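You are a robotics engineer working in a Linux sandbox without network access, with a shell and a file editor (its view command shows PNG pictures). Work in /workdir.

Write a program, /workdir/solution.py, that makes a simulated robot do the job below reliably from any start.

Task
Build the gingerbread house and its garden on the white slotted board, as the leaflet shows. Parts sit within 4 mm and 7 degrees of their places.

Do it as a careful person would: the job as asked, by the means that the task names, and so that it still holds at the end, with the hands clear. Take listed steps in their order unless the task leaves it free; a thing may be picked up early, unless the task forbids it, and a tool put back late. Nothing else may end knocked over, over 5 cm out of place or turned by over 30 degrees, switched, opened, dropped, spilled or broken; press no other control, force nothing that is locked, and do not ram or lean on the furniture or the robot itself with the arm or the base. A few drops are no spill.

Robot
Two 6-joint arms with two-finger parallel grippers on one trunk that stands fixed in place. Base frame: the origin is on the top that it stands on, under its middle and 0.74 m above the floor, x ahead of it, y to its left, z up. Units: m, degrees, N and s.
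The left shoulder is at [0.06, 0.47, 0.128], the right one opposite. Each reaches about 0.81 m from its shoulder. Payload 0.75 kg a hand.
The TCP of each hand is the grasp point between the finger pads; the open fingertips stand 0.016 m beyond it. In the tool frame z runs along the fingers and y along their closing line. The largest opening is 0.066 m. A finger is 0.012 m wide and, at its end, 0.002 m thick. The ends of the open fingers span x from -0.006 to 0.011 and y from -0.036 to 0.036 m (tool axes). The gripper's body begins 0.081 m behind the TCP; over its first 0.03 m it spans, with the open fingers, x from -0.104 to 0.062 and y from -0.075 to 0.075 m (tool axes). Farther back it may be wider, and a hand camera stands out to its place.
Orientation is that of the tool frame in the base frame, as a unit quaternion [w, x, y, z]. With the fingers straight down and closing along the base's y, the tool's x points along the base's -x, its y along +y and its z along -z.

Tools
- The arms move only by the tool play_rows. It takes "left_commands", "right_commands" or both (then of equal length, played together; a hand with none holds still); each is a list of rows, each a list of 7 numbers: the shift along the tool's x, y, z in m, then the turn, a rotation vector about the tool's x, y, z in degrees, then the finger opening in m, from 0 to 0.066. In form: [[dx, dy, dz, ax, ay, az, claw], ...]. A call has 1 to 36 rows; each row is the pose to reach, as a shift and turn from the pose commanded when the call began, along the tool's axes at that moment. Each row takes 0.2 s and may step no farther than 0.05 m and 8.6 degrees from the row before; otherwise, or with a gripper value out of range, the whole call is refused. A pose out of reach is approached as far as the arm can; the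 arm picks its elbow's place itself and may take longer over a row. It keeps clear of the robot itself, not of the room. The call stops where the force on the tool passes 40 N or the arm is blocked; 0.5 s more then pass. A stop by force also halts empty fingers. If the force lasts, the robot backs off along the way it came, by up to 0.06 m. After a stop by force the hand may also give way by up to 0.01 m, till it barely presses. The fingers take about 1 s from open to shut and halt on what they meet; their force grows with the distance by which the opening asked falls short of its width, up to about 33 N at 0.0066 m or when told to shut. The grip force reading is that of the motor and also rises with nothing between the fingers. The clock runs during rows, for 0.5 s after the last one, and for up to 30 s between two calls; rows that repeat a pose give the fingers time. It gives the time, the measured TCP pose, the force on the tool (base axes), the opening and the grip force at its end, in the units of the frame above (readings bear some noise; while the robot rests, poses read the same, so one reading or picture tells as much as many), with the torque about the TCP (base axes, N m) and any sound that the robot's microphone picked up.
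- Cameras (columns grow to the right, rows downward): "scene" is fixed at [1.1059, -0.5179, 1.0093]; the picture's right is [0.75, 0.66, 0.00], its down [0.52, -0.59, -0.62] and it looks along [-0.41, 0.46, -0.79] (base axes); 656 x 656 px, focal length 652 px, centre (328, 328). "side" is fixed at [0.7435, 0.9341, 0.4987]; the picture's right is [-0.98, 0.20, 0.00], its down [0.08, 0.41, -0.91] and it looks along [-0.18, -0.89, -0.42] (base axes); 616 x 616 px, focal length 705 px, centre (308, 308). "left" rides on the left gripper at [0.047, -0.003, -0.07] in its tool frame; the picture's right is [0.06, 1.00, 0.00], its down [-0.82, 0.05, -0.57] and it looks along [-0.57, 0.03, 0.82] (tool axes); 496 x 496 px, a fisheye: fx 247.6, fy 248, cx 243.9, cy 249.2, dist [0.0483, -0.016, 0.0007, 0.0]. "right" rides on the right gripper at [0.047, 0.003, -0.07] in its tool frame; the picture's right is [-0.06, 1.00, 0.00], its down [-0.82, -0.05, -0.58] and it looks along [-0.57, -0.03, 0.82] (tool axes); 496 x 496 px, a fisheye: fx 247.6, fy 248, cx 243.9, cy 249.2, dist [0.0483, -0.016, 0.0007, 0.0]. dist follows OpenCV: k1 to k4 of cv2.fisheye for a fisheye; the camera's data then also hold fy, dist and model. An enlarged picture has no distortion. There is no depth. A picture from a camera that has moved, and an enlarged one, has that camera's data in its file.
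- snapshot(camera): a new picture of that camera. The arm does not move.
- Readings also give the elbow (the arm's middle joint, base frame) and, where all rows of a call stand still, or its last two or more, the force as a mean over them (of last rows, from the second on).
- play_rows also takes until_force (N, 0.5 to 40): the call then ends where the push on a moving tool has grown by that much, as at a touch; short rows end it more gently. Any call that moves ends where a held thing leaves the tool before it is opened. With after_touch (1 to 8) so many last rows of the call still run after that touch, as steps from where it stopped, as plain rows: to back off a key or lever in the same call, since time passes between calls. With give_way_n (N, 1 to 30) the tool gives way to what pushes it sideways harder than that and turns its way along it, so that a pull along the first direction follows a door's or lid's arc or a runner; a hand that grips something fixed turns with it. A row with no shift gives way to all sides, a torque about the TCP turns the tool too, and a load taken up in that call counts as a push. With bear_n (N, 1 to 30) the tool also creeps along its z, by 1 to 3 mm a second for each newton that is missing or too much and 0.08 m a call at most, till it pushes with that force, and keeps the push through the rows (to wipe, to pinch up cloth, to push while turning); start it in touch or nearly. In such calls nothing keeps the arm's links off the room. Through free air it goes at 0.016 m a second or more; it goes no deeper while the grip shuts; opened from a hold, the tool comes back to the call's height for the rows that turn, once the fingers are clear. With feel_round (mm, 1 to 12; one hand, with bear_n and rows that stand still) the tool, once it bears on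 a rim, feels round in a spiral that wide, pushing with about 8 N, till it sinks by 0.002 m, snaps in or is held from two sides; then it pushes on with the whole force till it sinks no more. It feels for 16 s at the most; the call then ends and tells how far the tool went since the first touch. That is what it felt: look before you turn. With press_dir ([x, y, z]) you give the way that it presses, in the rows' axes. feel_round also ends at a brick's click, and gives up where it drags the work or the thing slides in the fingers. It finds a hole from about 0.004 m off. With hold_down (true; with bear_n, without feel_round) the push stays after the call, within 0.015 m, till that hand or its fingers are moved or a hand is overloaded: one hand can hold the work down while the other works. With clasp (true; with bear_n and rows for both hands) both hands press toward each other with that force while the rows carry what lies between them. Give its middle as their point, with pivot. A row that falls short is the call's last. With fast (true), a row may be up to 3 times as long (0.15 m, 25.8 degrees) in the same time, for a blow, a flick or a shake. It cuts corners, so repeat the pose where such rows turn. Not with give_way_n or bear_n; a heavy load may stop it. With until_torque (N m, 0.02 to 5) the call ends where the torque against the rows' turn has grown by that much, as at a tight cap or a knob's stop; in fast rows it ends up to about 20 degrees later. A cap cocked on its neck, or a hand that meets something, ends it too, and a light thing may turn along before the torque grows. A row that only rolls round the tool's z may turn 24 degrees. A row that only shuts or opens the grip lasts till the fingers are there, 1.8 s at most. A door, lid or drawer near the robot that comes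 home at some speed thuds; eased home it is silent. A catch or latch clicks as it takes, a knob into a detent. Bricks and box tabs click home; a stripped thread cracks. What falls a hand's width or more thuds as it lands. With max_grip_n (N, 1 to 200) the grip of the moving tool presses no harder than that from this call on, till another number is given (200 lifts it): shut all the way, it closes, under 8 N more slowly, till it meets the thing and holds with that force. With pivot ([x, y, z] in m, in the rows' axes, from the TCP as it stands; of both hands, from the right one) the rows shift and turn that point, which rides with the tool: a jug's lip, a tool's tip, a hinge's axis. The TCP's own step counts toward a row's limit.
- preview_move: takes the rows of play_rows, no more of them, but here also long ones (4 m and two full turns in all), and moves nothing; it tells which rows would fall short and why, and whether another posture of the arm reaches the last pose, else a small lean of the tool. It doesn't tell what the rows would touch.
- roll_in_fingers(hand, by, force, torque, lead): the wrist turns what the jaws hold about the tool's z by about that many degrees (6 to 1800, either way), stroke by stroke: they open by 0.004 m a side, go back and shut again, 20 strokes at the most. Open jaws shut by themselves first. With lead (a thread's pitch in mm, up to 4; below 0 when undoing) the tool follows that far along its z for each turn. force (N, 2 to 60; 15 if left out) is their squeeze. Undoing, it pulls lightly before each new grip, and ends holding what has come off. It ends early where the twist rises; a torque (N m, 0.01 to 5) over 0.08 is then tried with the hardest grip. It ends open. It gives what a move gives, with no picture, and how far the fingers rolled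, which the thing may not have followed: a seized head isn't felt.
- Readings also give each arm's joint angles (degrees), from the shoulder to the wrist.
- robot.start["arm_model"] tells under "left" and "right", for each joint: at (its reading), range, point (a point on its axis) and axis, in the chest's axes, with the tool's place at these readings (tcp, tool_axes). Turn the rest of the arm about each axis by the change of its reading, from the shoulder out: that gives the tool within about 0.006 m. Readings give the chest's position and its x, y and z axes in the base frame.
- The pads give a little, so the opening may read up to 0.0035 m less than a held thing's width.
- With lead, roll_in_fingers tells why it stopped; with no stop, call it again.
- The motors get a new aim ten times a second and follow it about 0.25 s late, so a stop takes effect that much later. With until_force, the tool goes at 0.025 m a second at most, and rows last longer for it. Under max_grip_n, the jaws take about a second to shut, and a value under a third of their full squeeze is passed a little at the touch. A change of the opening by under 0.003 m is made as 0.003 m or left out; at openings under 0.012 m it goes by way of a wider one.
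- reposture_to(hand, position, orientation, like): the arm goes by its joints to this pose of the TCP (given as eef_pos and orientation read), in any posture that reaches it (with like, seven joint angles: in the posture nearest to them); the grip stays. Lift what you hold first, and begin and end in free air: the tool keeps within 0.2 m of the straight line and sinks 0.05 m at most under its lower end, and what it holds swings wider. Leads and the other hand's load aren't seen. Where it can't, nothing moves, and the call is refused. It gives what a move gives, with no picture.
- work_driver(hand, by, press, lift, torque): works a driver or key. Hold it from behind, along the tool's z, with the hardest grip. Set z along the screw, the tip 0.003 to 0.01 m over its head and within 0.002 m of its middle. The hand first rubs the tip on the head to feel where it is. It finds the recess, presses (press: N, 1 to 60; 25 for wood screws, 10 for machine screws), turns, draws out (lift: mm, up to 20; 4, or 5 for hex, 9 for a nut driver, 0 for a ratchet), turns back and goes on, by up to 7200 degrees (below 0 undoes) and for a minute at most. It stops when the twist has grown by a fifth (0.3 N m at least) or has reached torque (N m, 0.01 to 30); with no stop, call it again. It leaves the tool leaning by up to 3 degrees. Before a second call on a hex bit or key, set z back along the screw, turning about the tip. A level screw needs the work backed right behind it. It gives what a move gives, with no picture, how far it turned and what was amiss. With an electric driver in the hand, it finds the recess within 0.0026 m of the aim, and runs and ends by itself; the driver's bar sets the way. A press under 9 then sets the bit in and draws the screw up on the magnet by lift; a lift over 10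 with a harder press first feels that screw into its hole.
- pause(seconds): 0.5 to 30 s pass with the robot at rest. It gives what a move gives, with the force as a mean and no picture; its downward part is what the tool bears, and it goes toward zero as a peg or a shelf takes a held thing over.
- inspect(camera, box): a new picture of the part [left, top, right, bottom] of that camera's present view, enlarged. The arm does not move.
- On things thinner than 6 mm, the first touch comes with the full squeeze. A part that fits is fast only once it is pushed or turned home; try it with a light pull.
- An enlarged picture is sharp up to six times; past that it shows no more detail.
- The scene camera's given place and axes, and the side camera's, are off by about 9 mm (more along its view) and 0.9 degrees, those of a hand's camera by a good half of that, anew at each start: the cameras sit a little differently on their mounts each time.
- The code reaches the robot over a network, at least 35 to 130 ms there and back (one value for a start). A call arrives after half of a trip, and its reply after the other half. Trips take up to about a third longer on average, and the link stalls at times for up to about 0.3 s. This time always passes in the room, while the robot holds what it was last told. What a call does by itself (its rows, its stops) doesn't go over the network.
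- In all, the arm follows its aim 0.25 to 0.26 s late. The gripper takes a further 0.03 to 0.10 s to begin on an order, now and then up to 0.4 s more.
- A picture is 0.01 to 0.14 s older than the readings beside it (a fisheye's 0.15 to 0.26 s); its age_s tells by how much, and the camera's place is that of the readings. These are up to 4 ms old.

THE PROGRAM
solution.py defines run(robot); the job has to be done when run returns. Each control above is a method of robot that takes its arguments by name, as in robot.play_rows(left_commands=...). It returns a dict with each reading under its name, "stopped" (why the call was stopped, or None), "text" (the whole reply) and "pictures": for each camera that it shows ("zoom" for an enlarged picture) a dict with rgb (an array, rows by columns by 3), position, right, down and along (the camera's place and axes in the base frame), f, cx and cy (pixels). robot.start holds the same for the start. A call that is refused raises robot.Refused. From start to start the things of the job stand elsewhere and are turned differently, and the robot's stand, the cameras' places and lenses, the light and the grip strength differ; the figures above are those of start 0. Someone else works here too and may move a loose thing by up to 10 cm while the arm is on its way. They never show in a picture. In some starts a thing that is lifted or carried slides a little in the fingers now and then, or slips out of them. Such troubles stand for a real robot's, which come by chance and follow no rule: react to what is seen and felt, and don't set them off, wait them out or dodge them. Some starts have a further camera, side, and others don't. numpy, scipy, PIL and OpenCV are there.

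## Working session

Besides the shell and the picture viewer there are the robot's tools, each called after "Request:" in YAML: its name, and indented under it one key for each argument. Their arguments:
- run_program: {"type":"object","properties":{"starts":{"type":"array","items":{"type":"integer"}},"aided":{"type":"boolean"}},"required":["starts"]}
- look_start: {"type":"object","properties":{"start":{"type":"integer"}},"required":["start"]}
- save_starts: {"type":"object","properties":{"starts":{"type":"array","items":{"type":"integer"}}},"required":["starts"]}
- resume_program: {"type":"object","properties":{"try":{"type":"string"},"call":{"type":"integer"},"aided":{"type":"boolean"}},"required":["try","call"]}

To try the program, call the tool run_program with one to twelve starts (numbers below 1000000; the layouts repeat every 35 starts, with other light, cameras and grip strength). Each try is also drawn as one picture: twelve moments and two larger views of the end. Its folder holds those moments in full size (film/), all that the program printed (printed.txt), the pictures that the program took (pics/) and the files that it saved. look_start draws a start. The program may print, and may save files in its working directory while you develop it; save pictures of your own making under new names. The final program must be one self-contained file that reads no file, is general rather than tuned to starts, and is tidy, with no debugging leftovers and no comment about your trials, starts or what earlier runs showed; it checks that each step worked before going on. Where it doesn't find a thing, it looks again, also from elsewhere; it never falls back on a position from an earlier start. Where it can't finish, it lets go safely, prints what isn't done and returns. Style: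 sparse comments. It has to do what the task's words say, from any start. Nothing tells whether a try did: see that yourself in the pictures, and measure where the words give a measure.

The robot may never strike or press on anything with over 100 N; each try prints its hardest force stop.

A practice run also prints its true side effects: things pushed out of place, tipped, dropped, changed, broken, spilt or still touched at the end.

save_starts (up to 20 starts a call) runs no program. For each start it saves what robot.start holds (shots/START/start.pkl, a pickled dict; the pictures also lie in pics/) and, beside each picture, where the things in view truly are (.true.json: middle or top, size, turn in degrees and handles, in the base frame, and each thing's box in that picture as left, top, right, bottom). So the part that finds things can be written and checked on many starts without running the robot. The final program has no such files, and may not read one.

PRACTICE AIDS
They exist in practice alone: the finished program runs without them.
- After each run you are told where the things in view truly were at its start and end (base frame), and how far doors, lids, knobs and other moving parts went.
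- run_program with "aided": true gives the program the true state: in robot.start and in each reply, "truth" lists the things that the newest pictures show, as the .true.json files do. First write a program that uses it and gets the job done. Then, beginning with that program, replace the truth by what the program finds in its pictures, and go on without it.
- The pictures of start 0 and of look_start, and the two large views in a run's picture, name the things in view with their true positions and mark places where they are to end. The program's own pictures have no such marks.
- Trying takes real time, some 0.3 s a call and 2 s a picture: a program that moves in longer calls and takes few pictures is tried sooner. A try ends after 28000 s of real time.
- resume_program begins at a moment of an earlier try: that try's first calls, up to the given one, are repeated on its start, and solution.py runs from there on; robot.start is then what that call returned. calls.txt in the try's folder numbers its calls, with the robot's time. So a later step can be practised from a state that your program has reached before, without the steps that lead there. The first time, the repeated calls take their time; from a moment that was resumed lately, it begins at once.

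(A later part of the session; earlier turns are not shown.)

```bash
cd /workdir && cat src/f_world.py
```

```text
# ---------------------------------------------------------------- the table and what is on it

class World:
    """Keeps track of all things, and moves the arms among them."""

    def __init__(self, robot):
        self.robot, self.things, self.lost, self.table = robot, [], [], Body('table', np.eye(4))
        self.rng, self.setbacks, self.lanes = np.random.default_rng(0), 0, []
        self.arms = {name: Arm(robot, name) for name in ('right', 'left')}
        self.scene = Body('camera', camera_pose(robot.start['pictures']['scene']))
        self.scene.doubt(6, 6, 9, .7, .7, .7)
        self.whole = View(robot.start['pictures']['scene'], self.scene)

    def named(self, *kinds):
        return [b for b in self.things if b.kind in kinds]

    def others(self, *bodies):
        return [b for b in self.things if b not in bodies]

    def whim(self, count):
        """Random costs that lead to other plans after a setback."""
        return self.rng.random(count) * min(self.setbacks, 3)

    def shade(self):
        return [b for arm in self.arms.values() for b in arm.fingers + arm.palm[1:] + arm.links]

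    def overview(self):
        picture = self.robot.snapshot(camera='scene')['pictures']['scene']
        return View(picture, self.scene, [body.frozen() for body in self.shade()])

    def glance(self, arm):
        return arm.view(self.shade())

    def zoom(self, point, size):
        side = self.whole.size.min()
        half = np.clip(size * self.whole.f[0] / norm(point - self.scene.T[:3, 3]), side / 6, side - 2) / 2
        u = np.clip(self.whole.project(point), half + 1, self.whole.size - half - 1)
        corners = [int(v) for v in (*(u - int(half)), *(u + int(half)))]
        picture = self.robot.inspect(camera='scene', box=corners)['pictures']['zoom']
        return View(picture, self.scene, [body.frozen() for body in self.shade()])

    def riders(self, body):
        return [b for b in self.things if body in b.line()]

    def track(self, fit):
        """Follows the bases that the fixed camera shows away from their places; tells if there were any."""
        views, moved = [v for v in fit.views if v.camera is self.scene], False
        for base in self.named(*BASES) if views else ():
            group = self.riders(base)
            share = fit.share(*group, views=views)
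            if fit.seen(*group, views=views) > 80 and share < .56:
                trial = Fit(views, group, {base: spread(18, 18, 0, 0, 0, 4)}, self.things).search().refine()
                log('  track', base.kind, share, trial.share(*group), tw(inv(trial.start[0]) @ base.T))  #D
                if trial.share(*group) > max(share + .15, .5):
                    base.cov, moved = trial.covariance(base) + spread(1, 1, 0, 0, 0, .3), True
                else:
                    trial.undo()
                    moved |= share < .45 and self.locate(base, group, [self.overview()], .6)
        return moved

    def observe(self, views, *subjects, again=False):
        """Fits the arms, the bases and the subjects to these pictures, searching more widely for what fits badly."""
        arms = [a for a in self.arms.values() if any(v.camera is a.camera for v in views) or a.held in subjects]
        tools = {a.tool: a.uncertainty() for a in arms}
        steady = {body: body.cov + spread(.3, .3, 0, 0, 0, .06) for body in self.named(*BASES)}
        own = {body: steady.get(body, body.cov + spread(.2, .2, .2, .2, .2, .2)) for body in subjects}
        if any(v.camera is self.scene for v in views):
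            steady[self.scene] = self.scene.cov + spread(.2, .2, .2, .005, .005, .005)
        shown = [b for b in self.things if b.kind != 'leaflet' and (b in subjects or b.parent not in tools)]
        fixed = [b for b in shown if not set(b.line()) & set(subjects)]

        @functools.lru_cache(None)
        def fitted(wider, looser, coarse=True):
            free = {**steady, **{b: cov * wider for b, cov in tools.items()}, **{b: cov * looser for b, cov in own.items()}}
            fit = Fit(views, shown, free, self.things)
            fit.search([b for b in free if b not in subjects], fixed)
            for body in subjects:
                if coarse:
                    fit.search([body], self.riders(body))
                if body.shape.ball:
                    fit.aim(body, .25 * looser ** .3)
            fit.refine().undo()
            return fit

        def widen(merit, enough, toll):
            tried = {}
            for factor in (1, 5, 20):
                tried[factor] = merit(factor) - toll * len(tried)
                if merit(factor) > enough + .2 * (factor > 1):
                    break
            return max(tried, key=tried.get)

        def ground(fit):
            return fit.agreement(*fixed if fit.seen(*fixed) > 60 else shown)

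        def match(fit):
            return min([fit.agreement(*self.riders(b)) for b in subjects] + [1])

        def best(looser):
            # The search by colour takes a shaded ball for a smaller one, so a fit without it may be better.
            fit = fitted(wider, looser)
            doubtful = looser == 1 and match(fit) < .78 and any(b.shape.ball for b in subjects)
            return max(fit, fitted(wider, 1, False), key=match) if doubtful else fit

        if not again and self.track(fitted(1, 1)):
            return self.observe(views, *subjects, again=True)
        if not again and self.scene not in steady and ground(fitted(1, 1)) < .55:
            # A hand's camera alone cannot tell whether the arm or a base is out of place.
            log('  doubt', ground(fitted(1, 1)))  #D
            self.observe([self.overview()])
            return self.observe(views, *subjects, again=True)
        wider = widen(lambda k: ground(fitted(k, 1)), .55, .05) if tools else 1
        looser = widen(lambda k: match(best(k)), .52, .12)
        fit = best(looser)
        fit.set(fit.x)
        fit.sound = min(fit.share(*shown), ground(fit)) > .42
        log('  observe', ''.join('h' if v.camera is not self.scene else 's' for v in views), 'share %.2f' % fit.share(*fit.shown), int(fit.seen(*shown)), *['ground', ground(fit), 'wider', wider, looser, fitted.cache_info().currsize] * (fitted.cache_info().currsize > 1),  #D
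            *['| %s %.2f/%d %s' % (b.kind, fit.agreement(b), fit.seen(b), tw(inv(r) @ b.rel)) for b, r in zip(fit.free, fit.start) if b in subjects or apart(r, b.rel)[0] > 2],  #D
            'rec', record(self, views, fit))  #D
        if not fit.sound:
            fit.undo()
            return fit
        for body, rel in zip(fit.free, fit.start):
            if body in subjects and fit.share(*self.riders(body)) < .3:
                body.rel = rel
            else:
                body.cov = fit.covariance(body)
        for arm in arms:
            arm.error_cov *= wider
            arm.learn(arm.tool.cov)
        return fit

    def verify(self, views, *subjects):
        """Observes before a hand closes in, which it must not do if a base has been moved since the plan was made."""
        expected = {base: base.T for base in self.named(*BASES)}
        fit = self.observe(views, *subjects)
        for base, T in expected.items():
            if apart(base.T, T)[0] > 12:
                raise Interrupted('the %s has been moved' % base.kind)
        return fit

    def tell_sides(self, chimney, views):
        """Turns the chimney's model by a quarter if its notch shows on the other sides."""
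        support = []
        for _ in range(2):
            fit = Fit(views, [chimney], {chimney: spread(1, 1, 1, 2, 2, 2)}, self.things, spacing=1.5).refine()
            fit.undo()
            support.append(fit.count([chimney])[2])
            chimney.rel = chimney.rel @ turn(2, np.pi / 2)
        chimney.rel = chimney.rel @ turn(2, np.pi / 2 if support[1] > support[0] else np.pi)
        log('  sides', support)  #D

    def travel(self, arm, goal, opening=None):
        """Brings the arm to a posture by a free way. The fingers close only on arrival, as something may stand between them."""
        opening = arm.opening if opening is None else opening
        way = route(arm, goal, self.others(arm.held), arm.width if arm.held else max(opening, arm.width))
        path = arm.timed(way, 26. if arm.held else 34.)
        arm.follow(path, [max(opening, arm.opening)] * (len(path) - 2) + [opening] * 2)
        if not arm.in_step and room(arm, arm.q[None], self.others(arm.held), arm.width, 20, arm.held)[0] > 12:
            arm.resync()

    def disengage(self, arm):
        """Draws the hand straight out of a tight spot, upward if it holds something."""
        heights = (0, 25, 50, 85)
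        poses = np.array([shift(z=h) @ arm.tool.T if arm.held else arm.tool.T @ shift(z=-.6 * h) for h in heights])
        q = arm.joints(poses)
        free = np.where(np.isfinite(strain(q, rad(4))), room(arm, q, self.others(arm.held), arm.width, 6, arm.held), -9)
        if free.argmax():
            arm.relax()
            arm.move(poses[free.argmax()])

    def withdraw(self, arm):
        rest = rad([35 * arm.side, -12, 100, 0, 85, 0])
        if np.abs(arm.q - rest).max() > rad(5):
            self.travel(arm, rest)

    def fellow(self, arm):
        return self.arms['right' if arm.side > 0 else 'left']

    def give_way(self, arm):
        self.withdraw(self.fellow(arm))

    def peer(self, arm, point, earlier=(), distance=300):
        """A picture of this point from the hand, from another side than the earlier pictures."""
        tool = np.array([turn(2, a) @ turn(1, t) @ DOWN for a in rad(np.arange(0, 360, 20)) for t in rad([-35, -20, -5, 10, 25])] * 2)
        camera = tool @ arm.camera.rel
        sight = camera[:, :3, :3] @ [0, -.4, .917]
        eye = point - sight * np.repeat([distance, 1.25 * distance], len(tool) // 2)[:, None]
        tool[:, :3, 3] = eye - camera[:, :3, 3]
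        q = arm.joints(tool)
        cost = strain(q) + .3 * norm(q - arm.q, axis=1) + 3 * (1 + sight[:, 2])
        for view in earlier:
            cost += 8 * np.maximum(unit(eye - point) @ unit(view.camera.T[:3, 3] - point) - .7, 0)
        for i in np.argsort(cost)[:np.isfinite(cost).sum()]:
            if room(arm, q[i:i + 1], self.others(arm.held), 66, 40, arm.held)[0] > 35:
                self.travel(arm, q[i], None if arm.held else 66)
                view = self.glance(arm)
                return [view.freeze()] if self.observe([view]).sound else []
        return []

    def nearest(self, point):
        return min(self.arms.values(), key=lambda arm: norm(arm.base[:2, 3] - point[:2]))

    def locate(self, base, group, views, enough=.45):
        """Looks all over the table for a base and what stands on it, and tells whether it was found."""
        known, best = self.others(*group), (enough, base.T)
        for T, _ in propose(base.kind, views, known, 3):
            for a in (0, np.pi)[:1 + (base.kind == 'board')]:
                base.T = T @ turn(2, a)
                fit = Fit(views, group, {base: spread(6, 6, 8, 1, 1, 2)}, known + group).search().refine()
                best = max(best, (fit.share(*group), shift(*base.T[:2, 3]) @ turn(2, yaw_of(base.T))), key=lambda b: b[0])
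        base.T = best[1]
        log('base', base.kind, best[0], tw(base.T))  #D
        if best[0] > enough:
            base.doubt(8, 8, 0, 0, 0, 2)
        return best[0] > enough

    def find_base(self, kind, views):
        base = Body(kind, np.eye(4))
        group = [base] + [Body(k, S, base) for k, S in RACK_SEATS.get(kind, ()) if k in TAB]
        if not self.named(kind) and self.locate(base, group, views):
            self.things += group

    def seats(self, base, kind):
        """The free places on a base that take this kind."""
        places = [S for k, S in RACK_SEATS.get(base.kind, STEPS) if k == kind or base.kind != 'board' and {k, kind} <= {*LOLLIPOPS}]
        return [S for S in places if all(apart(base.T @ S, b.T)[0] > 9 for b in self.things if b.parent is base)]

    def lodge(self, part):
        """Rests the part on the table if it lies about that low, or lets it ride on a base if that alone bears it."""
        part.attach(None)
        lowest = apply(part.T, part.shape.corners)[:, 2].min()
        for base in self.named(*BASES):
            if np.all(np.abs(apply(inv(base.T), part.centre)[:2]) < base.shape.high[:2] - 5) and lowest > 2.8:
                part.attach(base)
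        if part.shape.ball:
            lowest = apply(part.T, part.shape.ball[0])[2] - BALL
        if part.parent is None and lowest < 4:
            part.T = shift(z=-lowest) @ part.T

    def loosen(self, part):
        """Allows for how a part at rest may lean in its slot or have stirred."""
        if part.kind in TAB and part.T[2, 2] > .9:
            part.doubt(.7, .6, .4, 4, .7, .7, frame=part.T @ shift(z=5))
        else:
            middle = part.shape.ball[0] if part.shape.ball else part.shape.centre
            part.doubt(2, 2, .7, 3, 3, 4, frame=shift(*apply(part.T, middle)))

    def find(self, kind, views):
        def judged(T, known, width=0):
            part = Body(kind, T)
            self.loosen(part)
            part.doubt(*width * np.array([1, 1, .5, .5, .5, 1]))
            if known:
                Fit(views, [part], {part: part.cov}, self.things + [part]).search().refine()
            for _ in range(2 - known):
                fit = Fit(views, [part], {part: spread(2, 2, 2, 4, 4, 4)}, self.things + [part]).refine()
            part.cov = fit.covariance(part)
            quality, aloft = colour_match(part, views, self.things), gaps(part.shape, part.T[None], self.things)[0]
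            log('   ', kind, fit.share(part), quality, fit.seen(part), part.centre, np.degrees(np.arccos(part.T[2, 2] * .99999)), aloft, level=2)  #D
            doubts = .1 * max(aloft - 4, 0) + .3 * (sum(fit.seen(part, views=[v]) > 5 for v in views) < 2)
            return fit.count([part])[1] / (fit.seen(part) + 15) + min(quality, .5) - doubts, part

        homes = [base.T @ S for base in self.named(*BASES) for S in self.seats(base, kind)]
        last = [b.T for b in self.lost if b.kind == kind]
        trials = [judged(T, True) for T in homes + last]
        if max(merit for merit, _ in trials) < 1.1:
            trials += [judged(T, True, width) for T in last for width in (7, 12)]
            trials += [judged(T, False) for T, _ in propose(kind, views, self.things)]
        merit, part = max(trials, key=lambda trial: trial[0])
        if kind == 'wall':
            # A wall is nearly square, and fits tolerably when it stands on its side.
            trials += [judged(part.T @ about(part.pivot, turn(1, rad(a))), False) for a in (90, 180, 270)]
            merit, part = max(trials, key=lambda trial: trial[0])
        log('find', kind, merit, tw(part.T), np.degrees(np.arccos(part.T[2, 2] * .99999)))  #D
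        if merit > .75:
            found = min([b for b in self.lost if b.kind == kind], key=lambda b: norm(b.centre - part.centre))
            found.T, found.cov = part.T, part.cov
            self.regain(found)

    def seek(self, point, parts, tries):
        """Looks for these lost parts near a point, from more and more sides."""
        arm, views = self.nearest(point), []
        for k in range(tries):
            kinds = [b.kind for b in parts if b in self.lost]
            if not kinds:
                break
            aside = 110 * (k > 1) * np.array([np.cos(2.4 * k), np.sin(2.4 * k), 0])
            views += self.peer(arm, point * [1, 1, 0] + aside, views)
            if k:
                near = views + [self.zoom(point, 430)]
                for kind in kinds:
                    self.find(kind, near)
                log('  seek', point, [b.kind for b in self.lost], 'rec', record(self, near))  #D
        if views:
            self.withdraw(arm)

    def hunt(self, parts):
        """Seeks lost parts where they were last, where the fixed camera shows their colour, and round each base."""
        parts, visited = list(parts), []

        def visit(point, wanted):
            if all(norm((point - p)[:2]) > 60 for p in visited):
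                visited.append(point)
                self.seek(point, wanted, 2)

        for part in parts:
            if part in self.lost:
                visit(part.centre, [b for b in parts if norm(b.centre - part.centre) < 250])
        for part in parts:
            for T, quality in propose(part.kind, [self.overview()], self.things) if part in self.lost else ():
                log('  glimpse', part.kind, quality, apply(T, part.shape.centre))  #D
                if part in self.lost and quality > .15:
                    visit(apply(T, part.shape.centre), [part])
        for part in parts:
            self.seek(part.centre, [part], 5)
        for base in self.named(*BASES):
            visit(base.centre, parts)

    def lose(self, part):
        if part in self.things:
            part.attach(None)
            self.things.remove(part)
            self.lost.append(part)

    def regain(self, part):
        self.lost.remove(part)
        self.things.append(part)
        self.lodge(part)

    def audit(self, closer=()):
        """Looks the table over, and takes what is not in its place as lost."""
        views = [self.overview()]
        fit = self.observe(views)
        for base in self.named(*BASES):
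            if fit.share(*self.riders(base)) < .55:
                base.doubt(20, 20, 0, 0, 0, 4)
                if self.observe(views, base).share(*self.riders(base)) < .5:
                    self.locate(base, self.riders(base), views)
        views += [*closer] + [self.zoom(b.centre + 15 * UP, 2.7 * b.shape.radius) for b in self.named(*BASES)]
        fit = self.observe(views)
        for part in fit.shown:
            held = any(arm.held is part for arm in self.arms.values())
            if part.kind not in BASES and not held and fit.seen(part) > 15 and fit.agreement(part) < .35:
                rel, expected = part.rel, part.T
                self.loosen(part)
                share = self.observe(views, part).share(part)
                far, turned = astray(part, expected)
                log('  audit', part.kind, fit.agreement(part), fit.seen(part), share, colour_match(part, views, self.others(part)))  #D
                if share < .5 or far > 6 or turned > rad(12):
                    part.rel = rel
                    if fit.share(part) < .35 and colour_match(part, views, self.others(part)) < .15:
                        self.lose(part)

    def survey(self):
        """Clears the view, and finds the board, the racks, the leaflet and the loose parts."""
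        for arm in self.arms.values():
            arm.resync()
            arm.follow(arm.timed([arm.q, np.r_[rad(35 * arm.side), arm.q[1:]]], 34.))
            self.withdraw(arm)
            for waist in (0, 20, 50, None):
                if arm.calibrate():
                    break
                if waist is None:
                    raise Failed('the fingertips are not to be seen')
                self.travel(arm, np.r_[rad(waist * arm.side), arm.q[1:]])
        views, given = [self.overview()], self.scene.T
        for kind in BASES[::-1]:
            self.find_base(kind, views)
        self.observe(views)
        self.find_base('leaflet', views)
        for kind, arm in itertools.product(BASES, self.arms.values()):
            if not self.named(kind):
                self.find_base(kind, [self.overview()] + self.peer(arm, np.array([500, 200 * arm.side, 0]), distance=400))
                self.withdraw(arm)
        if len(self.named(*BASES)) < 3:
            raise Failed('the board or a rack is not to be found')
        views += [self.zoom(b.centre + 15 * UP, 2.5 * b.shape.radius) for b in self.named(*BASES)]
        self.scene.doubt(2, 2, 2, .1, .1, .1)
        for body in self.named(*BASES):
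            body.doubt(2, 2, 0, 0, 0, .5)
        self.observe(views)
        # The pictures leave a shift and turn of everything over the table open; the camera's given pose settles it.
        weights = 1 / np.r_[5, 5, 8, rad([.5, .5, .5])]
        x, y, yaw = -np.linalg.lstsq(adjoint(inv(given))[:, [0, 1, 5]] * weights[:, None], to_twist(inv(given) @ self.scene.T) * weights, rcond=None)[0]
        for body in self.named(*BASES, 'leaflet') + [self.scene]:
            body.T = shift(x, y) @ turn(2, yaw) @ body.T
        self.lost = [Body(kind, self.named('house rack')[0].T @ shift(30)) for kind in ('roof', 'roof', 'chimney')]
        self.lost += [Body(kind, self.named('garden rack')[0].T) for kind in LOLLIPOPS]
        self.hunt(self.lost)
```

```bash
cd /workdir && cat src/i_job.py && cat src/e_plan.py && cat ed.py build.py
```

```text
# ---------------------------------------------------------------- the job

# A rack whose middle lies no farther to the side than the arms' feet stays on the table.
OUTERMOST = 520


class Job(Pusher):
    """Goes through the leaflet's steps. Neither arm reaches the whole board, so the board is slid to each in turn."""

    def __init__(self, robot):
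        super().__init__(robot)
        self.built, self.home, self.racks, self.benches, self.berths, self.unseen = {}, {}, {}, {}, {}, []

    def persist(self, action, *args):
        """Carries an action out; after a trouble it takes stock and tries again."""
        trouble = None
        for self.setbacks in range(7):
            try:
                if trouble:
                    self.recover(trouble)
                return action(*args)
            except (Interrupted, self.robot.Refused, np.linalg.LinAlgError) as error:
                trouble = error
                troubled(self, action, trouble)  #D
        raise Failed(trouble)

    def recover(self, trouble):
        if isinstance(trouble, Missing):
            self.lose(trouble.args[0])
        for arm in self.arms.values():
            if arm.held:
                arm.grip(0)
                if arm.width < 3:
                    self.lose(arm.held)
                    arm.held = None
            elif arm.width > 3 and arm.reply[arm.name + '_grasp_force'] > 5:
                arm.grip(gape(arm.width))
            self.disengage(arm)
            self.withdraw(arm)
        self.take_stock()
        for arm in self.arms.values():
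            if arm.held and isinstance(trouble, Awkward):
                self.stow(arm.held)

    def take_stock(self, closer=()):
        """Finds what has moved, and strikes off the steps whose parts turn up away from their places."""
        self.audit(closer)
        self.hunt(self.lost)
        board, self.unseen = self.named('board')[0], [part for part in self.built.values() if part in self.lost]
        for i, part in list(self.built.items()):
            far, turned = astray(part, board.T @ STEPS[i][1])
            if part in self.things and (far > 7 or turned > rad(15)):
                log('UNBUILT', part.kind, far, np.degrees(turned))  #D
                del self.built[i]
                continue
            if part in self.lost:
                self.regain(part)
            part.parent, part.rel = board, STEPS[i][1]

    def bench(self, arm, rack, steps):
        """The nearest place for the board at which this arm can do these steps with reach to spare."""
        board, leaflet = self.named('board')[0], self.named('leaflet')
        (x0, y0), square = board.T[:2, 3], at(0, 0, 0, 90 * round(yaw_of(board.T) / rad(90)))
        farthest = OUTERMOST - rack.shape.high[1] - 30 - apply(square, board.shape.corners)[:, 1].max()
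        best = (np.inf, None)
        for y in arm.side * np.arange(farthest, 100, -20)[::-1]:
            for x in np.arange(min(max(425, x0 - .45 * abs(y - y0)), 555), 560, 5):
                place = shift(x, y) @ square
                way = np.array([blend(board.T, place, k) for k in np.linspace(.3, 1, 8)])
                if clearance(board.shape, way, leaflet, 20, table=False).min() > 12:
                    break
            T = shift(*18 * unit((place - arm.base)[:2, 3])) @ place
            things, worst = [Body('board', T)] + leaflet + [Body(k, T @ S) for k, S in STEPS], 0
            for i in steps:
                kind, S = STEPS[i]
                costs = grasps(kind)[2]
                stance = Stance(arm, kind, (T @ S)[None], things[:i + 1 + len(leaflet)], SUNK.get(kind, 14) + 25, costs < 4)
                worst = max(worst, choose(costs, stance)[0])
                if worst == np.inf:
                    break
            best = min(best, (min(worst, 99) - abs(y) / 1000, place), key=lambda b: b[0])
            if worst < 5.6:
                break
        log('bench', arm.name, best[0], tw(best[1]))  #D
        return best[1]

    def berth(self, arm, rack):
        """Where the rack leaves room for the board at this arm's bench."""
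        edge = (apply(self.benches[arm], SHAPES['board'].corners)[:, 1] * arm.side).max()
        dy = arm.side * max(min(edge + 38 + rack.shape.high[1], OUTERMOST) - arm.side * rack.T[1, 3], 0)
        x = np.clip(465, rack.T[0, 3] - .4 * abs(dy), rack.T[0, 3] + .2 * abs(dy))
        return at(x, rack.T[1, 3] + dy, 0, np.degrees(yaw_of(rack.T)) * .3)

    def dock(self, arm, bearable=35):
        """Slides the board to this arm's bench. Where no finger can push it the rest of the way, it goes back and comes anew."""
        board, bench, rack = self.named('board')[0], self.benches[arm], self.racks[arm]
        self.slide(rack, self.berths[rack], 25)
        self.slide(board, bench, 15)
        for back in (shift(.3 * (bench - board.T)[0, 3], -130 * arm.side) @ bench, self.benches[self.fellow(arm)]):
            if miss(board.T, bench) > bearable:
                self.slide(board, back, 30)
                self.slide(board, bench, 15)

    def open_steps(self, steps=range(len(STEPS))):
        return [i for i in steps if i not in self.built]

    def sits(self, part, seat):
        far, turned = astray(part, self.named('board')[0].T @ seat)
        if part.kind == 'ridge' and (far > 4 or abs(part.T[2, 0]) > rad(2)):
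            return False
        return far < 3 and turned < rad(6) if part.kind == 'roof' else far < 6 and turned < rad(12)

    def scrutinise(self, arm, part, seat):
        """Looks from two sides at a part that is in or near its seat, and tells whether it sits."""
        before, views, fits = part.T, [], []
        for _ in range(2):
            views += self.peer(arm, part.centre, views, 200)
        views.append(self.zoom(part.centre, 200))
        part.T, part.cov = self.named('board')[0].T @ seat, spread(1.5, 1.5, 2, 1, 1, 1)
        self.loosen(part)
        fit = self.observe(views, part)
        if not fit.sound or fit.share(part) < .4:
            part.T = before
        elif part.kind == 'ridge':
            # A ridge that rides on one gable looks much like one that lies in both, so each case gets a fit of its own.
            for end, slid in ((0, 0), (1, 0), (1, 3), (-1, 0), (-1, -3)):
                part.T = self.named('board')[0].T @ seat @ shift(slid, 0, 3 * abs(end)) @ turn(1, rad(3.8 * end))
                fit = Fit(views, [part], {part: spread(1.3, .8, .3, 3, .15, .7)}, self.things, spacing=2.).refine()
                fits.append((fit.count([part])[2], part.T))
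            part.T = max(fits, key=lambda f: f[0])[1]
            log('RIDGE', *[(round(s), tw(inv(self.named('board')[0].T @ seat) @ T)[[0, 2, 4]]) for s, T in fits])  #D
        return self.sits(part, seat)

    def unblock(self, arm, *spots):
        """Takes away a loose thing that lies too near these bodies for the fingers."""
        loose = [b for b in self.others(*spots, *self.built.values()) if b.kind not in (*TAB, *BASES, 'leaflet')]
        for gap, other in sorted([(clearance(b.shape, b.T[None], spots, 40, table=False)[0], b) for b in loose], key=lambda g: g[0]):
            plan = self.detour(arm, other) if gap < 35 else (np.inf,)
            if plan[0] < np.inf:
                return self.set_aside(arm, other, plan)

    def step(self, arm, steps):
        i = self.open_steps(steps)[0]
        board, rack, (kind, seat) = self.named('board')[0], self.racks[arm], STEPS[i]
        bearable = 35 if self.setbacks < 3 else 18
        if miss(board.T, self.benches[arm]) > bearable or miss(rack.T, self.berths[rack]) > bearable + 15:
            self.dock(arm, bearable)
        self.give_way(arm)
        if kind == 'chimney' and self.setbacks and not self.scrutinise(arm, self.built[i - 1], STEPS[i - 1][1]):
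            del self.built[i - 1]
            return
        if arm.held and arm.held.kind != kind:
            self.stow(arm.held)
        parts = [p for p in self.named(kind) if p not in self.built.values()]
        if not parts:
            raise Interrupted('no %s is to be found' % kind)
        goals = (board.T @ seat)[None]
        part = arm.held or min(parts, key=lambda p: (p.parent is not board, parts[1:] and self.plan(arm, p, goals)[0]))
        far, turned = astray(part, goals[0])
        if arm.held or far > 12 or kind in TAB and turned > rad(40) or not self.scrutinise(arm, part, seat):
            if self.setbacks and not arm.held and self.plan(arm, part, goals)[0] > 30:
                self.unblock(arm, part, Body(kind, goals[0]))
            self.fetch(arm, part, board, seat[None])
            self.fit_in(arm, board, seat[None])
            if not (self.scrutinise(arm, part, seat) if kind == 'ridge' else self.sits(part, seat)):
                raise Interrupted('the %s is not in its place' % kind)
        part.parent, part.rel, self.built[i] = board, seat, part
        checkpoint(self, 'step%d' % i)  #D

    def crept(self, allowed):
        """The roofs that lie farther than this from their seats along the ridge, each with its seat."""
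        roofs = [(part, STEPS[i][1]) for i, part in self.built.items() if part.kind == 'roof' and part not in self.unseen]
        return [(roof, seat) for roof, seat in roofs if abs((inv(seat) @ roof.rel)[0, 3]) > allowed]

    def centre_roof(self, roof, seat):
        """Slides the roof along the ridge by its knob. One finger does it as the hand closes, while the other stays clear."""
        board, (tools, _, costs), plans = roof.parent, grasps('roof'), []
        costs = costs + np.where(np.abs(tools[:, 0, 1]) > .95, self.whim(len(costs)), np.inf)
        others = self.others(roof) + [Body('roof', board.T @ seat)]
        for arm in self.arms.values():
            stance = Stance(arm, 'roof', (board.T @ seat @ shift(z=3))[None], others, 0, costs < np.inf)
            cost, g, j = choose(costs, stance)
            plans.append((cost, arm, inv(board.T) @ stance.poses[j] @ tools[g]))
        cost, arm, tool = min(plans, key=lambda plan: plan[0])
        log('CENTRE', tw(inv(seat) @ roof.rel), arm.name, cost, tw(inv(seat) @ tool @ DOWN)[3:])  #D
        if cost == np.inf:
            return
        self.give_way(arm)
        self.travel(arm, arm.joints(board.T @ tool @ shift(z=-45)), 46)
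        for nudges in range(4):
            arm.move(board.T @ tool @ shift(z=-30))
            arm.grip(46)
            roof.doubt(2.5, .5, .3, .3, .3, .5)
            if not self.verify([self.glance(arm)], roof).sound:
                raise Interrupted('the roof is not to be seen')
            log('  creep', tw(inv(seat) @ roof.rel))  #D
            creep = (inv(seat) @ roof.rel)[0, 3]
            if abs(creep) < 1.5 or nudges == 3:
                break
            side = np.sign(creep * seat[:3, 0] @ tool[:3, 1])
            for _ in range(3):
                arm.move(*[board.T @ tool @ shift(0, -3.5 * side, z) for z in (-14, 0)])
                _, aside, deeper = apply(inv(board.T @ tool) @ arm.tool.T, PAD) - PAD
                if abs(aside * side + 3.5) < 1 and deeper < 2.5:
                    break
            arm.grip(max(20 - 2 * aside * side, 25))
            log('  centred', side, aside, tw(inv(board.T @ tool) @ arm.tool.T), arm.width, arm.reply[arm.name + '_grasp_force'])  #D
            arm.grip(38)
            roof.rel = seat
        arm.move(board.T @ tool @ shift(z=-45))
        self.withdraw(arm)

    def inspect(self, arm, allowed=2.2):
        """Looks at the work from two sides and from the fixed camera, and centres the roofs if they have crept."""
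        board, views = self.named('board')[0], []
        self.give_way(arm)
        for _ in range(2):
            views += self.peer(arm, apply(board.T, (0, -25, 40)), views)
        self.withdraw(arm)
        self.take_stock(views)
        roofs = [roof for roof, _ in self.crept(-1)]
        for roof in roofs:
            roof.cov = spread(4, .5, .3, .3, .3, .5)
        self.observe(views + [self.zoom(apply(board.T @ HOUSE, 90 * UP), 200)], *roofs)
        log('ROOFS', [tw(inv(seat) @ roof.rel)[:3] for roof, seat in self.crept(-1)])  #D
        for roof, seat in self.crept(allowed):
            self.centre_roof(roof, seat)

    def build(self, arm, steps):
        self.persist(self.dock, arm)
        if steps is GARDEN:
            self.lanes = []
            self.persist(self.inspect, arm)
        checkpoint(self, 'bench_' + arm.name)  #D
        for _ in range(2 * len(steps)):
            if not self.open_steps(steps):
                return
            self.persist(self.step, arm, steps)
            if not self.open_steps(steps):
                self.persist(self.inspect, arm)
        raise Failed('parts do not stay in their places')

    def make_room(self):
        """Chooses a bench for each arm, and slides the racks aside."""
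        right, left = self.arms['right'], self.arms['left']
        board, house, garden = [self.named(k)[0] for k in BASES]
        self.racks = {left: garden, right: house}
        self.benches = {right: self.bench(right, house, BUILDING), left: self.bench(left, garden, GARDEN)}
        self.berths = {rack: self.berth(arm, rack) for arm, rack in self.racks.items()}
        ways = [(rack, rack.T, T) for rack, T in self.berths.items()]
        ways += [(board, T, self.benches[right]) for T in (board.T, self.benches[left])]
        self.lanes = [Body(base.kind, blend(start, end, k)) for base, start, end in ways for k in (0, .25, .5, .75, 1)]
        for rack, T in self.berths.items():
            self.persist(self.slide, rack, T, 22)

    def put_back(self):
        for base in [self.named(k)[0] for k in BASES]:
            turned = wrap(yaw_of(base.T) - yaw_of(self.home[base]))
            self.persist(self.slide, base, self.home[base] @ turn(2, np.clip(turned, -rad(8), rad(8))), 25)
        for arm in self.arms.values():
            self.persist(self.withdraw, arm)

    def work(self):
        if not self.things:  #D
            self.survey()  #I
            self.home = {b: b.T for b in self.named(*BASES)}  #I
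            checkpoint(self, 'survey')  #D
        for _ in range(3):
            if _ or not self.benches:  #D
                self.make_room()  #I
            if self.open_steps(BUILDING):
                self.build(self.arms['right'], BUILDING)
            self.build(self.arms['left'], GARDEN)
            checkpoint(self, 'built')  #D
            self.put_back()
            self.persist(self.inspect, self.arms['left'], 2.6)
            log('DONE', self.open_steps(), [round(float(miss(b.T, self.home[b]))) for b in self.home])  #D
            if not self.open_steps() and not self.crept(3):
                return

    def wind_up(self):
        """Puts down what is held, and leaves the table as orderly as it can."""
        for arm in self.arms.values():
            for action in (lambda: arm.held and self.stow(arm.held),
                           lambda: arm.held and self.lay(arm, self.table, self.resting_places(arm, arm.held)),
                           lambda: self.withdraw(arm)):
                with contextlib.suppress(Failed):
                    self.persist(action)
        with contextlib.suppress(Failed):
            if self.home:
                self.put_back()

    def report(self):
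        undone = [STEPS[i][0] for i in self.open_steps()] + ['%s (not seen in its place)' % part.kind for part in self.unseen]
        undone += ['centring a roof' for _ in self.crept(4)]
        undone += ['putting the %s back' % b.kind for b, T in self.home.items() if apart(b.T, T)[0] > 45 or apart(b.T, T)[1] > rad(27)]
        print('Not done: ' + ', '.join(undone) if undone else 'The house and its garden are built.')


def run(robot):
    job = Job(robot)
    try:
        job.work()
    except (Failed, Interrupted) as reason:
        print('Stopped because %s.' % reason)
        job.wind_up()
    job.report()


# ---------------------------------------------------------------- keeping clear

def clearance(shape, poses, others, cap, table=True):
    """The least distance, up to cap, between a shape at each of these poses and the others or the table."""
    least = np.minimum(apply(poses, shape.corners)[..., 2].min(1), cap) if table else np.full(len(poses), float(cap))
    for other in others:
        rel = inv(other.T) @ poses
        near = np.flatnonzero(other.shape.distance(apply(rel, shape.centre[None])[:, 0]) < shape.radius + cap)
        if len(near):
            reach = shape.distance(apply(inv(rel[near]), other.shape.centre[None])[:, 0])
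            near = near[reach < other.shape.radius + cap]
        if len(near):
            least[near] = np.min([least[near], other.shape.distance(apply(rel[near], shape.cloud)).min(1),
                                  shape.distance(apply(inv(rel[near]), other.shape.cloud)).min(1)], 0)
    return least


def room(arm, q, others, opening, cap, load=None, table=True):
    """The clearance of the arm and its load at each posture, beyond what its coarser parts need anyway."""
    upper, fore, tool = arm.poses(q)
    items = [(f, tool @ shift(y=s * opening / 2), 0) for f, s in zip(FINGERS, (1, -1))]
    items += [(shape, tool, 3) for shape in PALM] + [(LINKS[0], upper, 10), (LINKS[1], fore, 10)]
    items += [(load.shape, tool @ load.rel, 0)] if load else []
    return np.min([clearance(shape, poses, others, cap + need, table) - need for shape, poses, need in items], 0)


def raised(arm, q, height):
    """The posture with the tool that much higher, drawn towards the shoulder as far as need be."""
    T = arm.poses(q)[2]
    inward = unit((arm.base[:3, 3] - T[:3, 3]) * [1, 1, 0])
    options = arm.joints(np.array([shift(*(inward * d + UP * height)) @ T for d in (0, 25, 50, 80, 120)]))
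    options[:, 5] = np.clip(q[5] + wrap(options[:, 5] - q[5]), LOWEST[5] + .01, HIGHEST[5] - .01)
    cost = np.minimum(strain(options), 99) + np.arange(5) * .7
    return options[cost.argmin()] if cost.min() < 99 else q - [0, height / 500, 0, 0, 0, 0]


def route(arm, goal, others, opening):
    """Postures that lead to the goal well clear of everything."""
    def backed(q):
        p = arm.joints(arm.poses(q)[2] @ shift(z=-35))
        return p if np.isfinite(strain(p)) and abs(p[5] - q[5]) < 1 else q

    def ways():
        for first, last in (([arm.q], [goal]), ([arm.q, backed(arm.q)], [backed(goal), goal])):
            yield first + last
            ends = first[-1], last[0]
            heights = [arm.poses(q)[2][2, 3] for q in ends]
            for top in (0, 35, 70, 110, 160, 220):
                a, b = (raised(arm, q, max(heights) + top - z) for q, z in zip(ends, heights))
                yield first + [a, b] + last
            yield first + [a, np.r_[a[0], b[1:]], b] + last
            yield first + [a, np.r_[b[0], a[1:]], b] + last

    best = (-np.inf, None)
    for way in ways():
        q = np.vstack([arm.q, arm.timed(way, 14.)])
        free = room(arm, q, others, opening, 22, arm.held)
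        gone = np.r_[0, np.cumsum(norm(np.diff(arm.poses(q)[2][:, :3, 3], axis=0), axis=1))]
        need = np.minimum(20, np.minimum(free[0] - 2 + .2 * gone, free[-1] - 2 + .2 * (gone[-1] - gone)))
        if np.all(free > np.minimum(need - 1, 1)):
            best = max(best, ((free - need).min(), way), key=lambda b: b[0])
        if best[0] >= 0:
            break
    log('  route', len(best[1] or ()), best[0], level=2)  #D
    if best[1] is None:
        raise Interrupted('no free way')
    return best[1]


# ---------------------------------------------------------------- grasps

def pinch(point, frame, tilt):
    """The tool with its pads at a point: it closes along the frame's y and leans about that axis."""
    return shift(*point) @ frame @ turn(1, rad(tilt)) @ DOWN @ shift(*-PAD)


def symmetries(kind):
    return turn(2, rad(np.arange(0, 360, 15 if kind in LOLLIPOPS else 180)))


@functools.lru_cache(None)
def grasps(kind):
    """The ways to hold a thing: the tool's poses in its frame, the widths gripped and the costs."""
    shape, rows, one, across = SHAPES[kind], [], np.eye(4), turn(2, rad(90))
    if kind in LOLLIPOPS:
        for t, a, b, depth in itertools.product(range(10, 121, 10), (0, -22, 22, -42, 42, -62, 62), (0, 180), (2, -2, -5)):
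            tool = pinch((0, 0, STICK), one, t) @ about(PAD, turn(2, rad(a + b))) @ shift(z=depth)
            # The stick must not hide behind the ball from the hand's camera.
            shown = np.degrees(np.arccos(-tool[2, :3] @ SIGHT))
            cost = (t / 60) ** 2 + (a / 25) ** 2 + (max(42 - shown, 0) / 10) ** 2 + (max(shown - 75, 0) / 40) ** 2
            if shown > 28 and (t > 50 or depth == 2 and abs(a) < 50):
                rows.append((tool, 2 * BALL, cost + (2 - depth) ** 2 / 2.5))
    elif kind == 'roof':
        rows = [(pinch((0, 0, 15), turn(2, rad(a)), t), 22, (t / 35) ** 2)
                for a in range(0, 180, 15) for t in range(-50, 51, 10)]
    elif kind == 'chimney':
        rows = [(pinch((0, 0, z), F, t), 23, (t / 60) ** 2 + abs(z - 24) / 6)
                for F in (one, across) for z in (18, 21, 24) for t in range(-150, 151, 10)]
        rows += [(pinch((0, 0, 16.5), turn(0, rad(a)), t), 33, 10) for a in (90, -90) for t in range(0, 180, 10)]
    elif kind == 'door':
        rows = [(pinch((0, y, z), across, t), 28, (t / 45) ** 2 + abs(y) / 3 + abs(z - 38) / 12)
                for y in (-1.5, 0, 1.5) for z in (32, 38, 42) for t in range(-60, 61, 6)]
    else:
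        ring = np.array([(x, 0, z) for x, z in arc(1, 0, 0, 345)])
        liked = min(shape.high[2] - 14, 50)
        places = (-17, 17) if kind == 'pointed tree' else range(-42, 43, 6)
        for x, z in itertools.product(places, np.arange(shape.high[2] - 6, 22, -5)):
            cover = np.mean(shape.distance(np.vstack([ring * r + (x, 0, z) for r in (2, 4, 6)])) < 0)
            rows += [(pinch((x, 0, z), one, t), 8, (t / 35) ** 2 + (x / 16) ** 2 + ((z - liked) / 20) ** 2 + 8 * (1 - cover))
                     for t in range(-50, 51, 10) if cover > .7]
    return [np.array(column) for column in zip(*rows)]


def astray(part, T):
    """How far a part's middle is from where it would be at this pose, and by what angle it is turned from it."""
    if part.shape.ball:
        return norm(apply(part.T, part.shape.ball[0]) - apply(T, part.shape.ball[0])), np.arccos(part.T[:3, 2] @ T[:3, 2] * .9999) / 2
    trace = np.trace(inv(T) @ part.T @ symmetries(part.kind), axis1=1, axis2=2).max()
    return norm(part.centre - apply(T, part.shape.centre)), np.arccos(min(trace / 2 - 1, 1))


def gape(width):
    return np.minimum(np.maximum(width + 12, 26), 66)


EXTREMES = np.array(box(5, 14, (15,)) + box((-14, 26), 75, (-73,)) + box((-104, 66), 10, (-90,)) + box(30, 30, (-215,)))


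class Stance:
    """The cost of having the hand on a part with each grasp at each of some poses; clearance is checked on demand."""

    def __init__(self, arm, kind, poses, others, lift=40, wanted=True):
        self.arm, self.others, self.lift = arm, others, lift
        self.tools, self.widths, _ = grasps(kind)
        self.poses = (poses[:, None] @ symmetries(kind)).reshape(-1, 4, 4)
        self.cost = np.full((len(self.tools), len(self.poses)), np.inf)
        lowest = functools.reduce(np.minimum, (self.tools @ np.r_[p, 1] @ self.poses[:, 2].T for p in EXTREMES))
        pairs = np.argwhere((lowest > 1.5) & np.reshape(wanted, (-1, 1)))
        for chunk in np.array_split(pairs, len(pairs) // 3000 + 1):
            q = self.postures(*chunk.T)
            self.cost[tuple(chunk.T)] = strain(q).max(1) + 20 * (np.ptp(q[..., 5], axis=1) > 3)
        self.unchecked, self.bias = np.isfinite(self.cost), 0.

    def postures(self, rows, columns):
        T = self.poses[columns] @ self.tools[rows]
        return self.arm.joints(np.stack([T, T @ shift(z=-18), T @ shift(z=-45), shift(z=self.lift) @ T], 1))

    def check(self, rows, columns, haste=.12):
        """Adds the cost of narrowness to these entries and tells if the first had it already. The rest grow dearer."""
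        fresh = self.unchecked[rows, columns]
        for width in np.unique(self.widths[rows[fresh]]):
            i = fresh & (self.widths[rows] == width)
            q = self.postures(rows[i], columns[i])[:, :3]
            free = room(self.arm, q.reshape(-1, 6), self.others, gape(width), 9).reshape(-1, 3).min(1)
            self.cost[rows[i], columns[i]] += np.where(free < 1, np.inf, ((9 - free) / 3.5) ** 2) - self.bias
        self.unchecked[rows, columns] = False
        self.cost += haste * self.unchecked
        self.bias += haste
        return not fresh[0]

    def by_grasp(self):
        for _ in range(16):
            self.check(np.arange(len(self.cost)), self.cost.argmin(1))
        return np.where(self.unchecked, np.inf, self.cost).min(1)

    def by_pose(self, costs, count):
        """For each of the given poses, the least cost of taking the part there."""
        for _ in range(12):
            total = (self.cost.T + costs).reshape(count, -1)
            self.check(*np.divmod(total.argmin(1) + np.arange(count) * total.shape[1], len(costs))[::-1])
        return (np.where(self.unchecked, np.inf, self.cost).T + costs).reshape(count, -1).min(1)


def choose(costs, *stances):
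    """The grasp that suits all these stances best: its cost, its index, and the pose chosen in each."""
    for _ in range(150):
        total = costs + sum(s.cost.min(1) for s in stances)
        rows = np.argsort(total)[:min(24, np.isfinite(total).sum())]
        if not len(rows):
            break
        if all([s.check(rows, s.cost[rows].argmin(1), .05) for s in stances]):
            return (total[rows[0]], rows[0], *[s.cost[rows[0]].argmin() for s in stances])
    return (np.inf,) + (0,) * (1 + len(stances))
def _p(p): return '/workdir/'+(p if '.' in p else 'src/%s.py'%p)
def sub(p,*pairs):
    p=_p(p); s=open(p).read()
    for a,b in zip(pairs[::2],pairs[1::2]):
        assert s.count(a)==1,(p,a,s.count(a)); s=s.replace(a,b)
    open(p,'w').write(s)
def between(p,a,b,new):
    p=_p(p); s=open(p).read(); assert s.count(a)==1,(a,s.count(a)); i=s.index(a); j=s.index(b,i+1) if b else len(s)
    open(p,'w').write(s[:i]+new+s[j:])
"""build.py [final | tail.py]: writes solution.py"""
import glob,sys,re
src=''.join(open(f).read() for f in sorted(glob.glob('/workdir/src/[a-y]_*.py')))
if sys.argv[1:]==['final']:
    src=''.join(l[4:-5]+'\n' if l.endswith('  #I\n') else l for l in src.splitlines(True) if not l.rstrip().endswith('#D'))
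else:
    src+=open('/workdir/src/z_debug.txt').read()
    for f in sys.argv[1:]: src+='\n\n'+open(f).read()
compile(src,'solution.py','exec')
open('/workdir/solution.py','w').write(src)
print(len(src.splitlines()),'lines')
```

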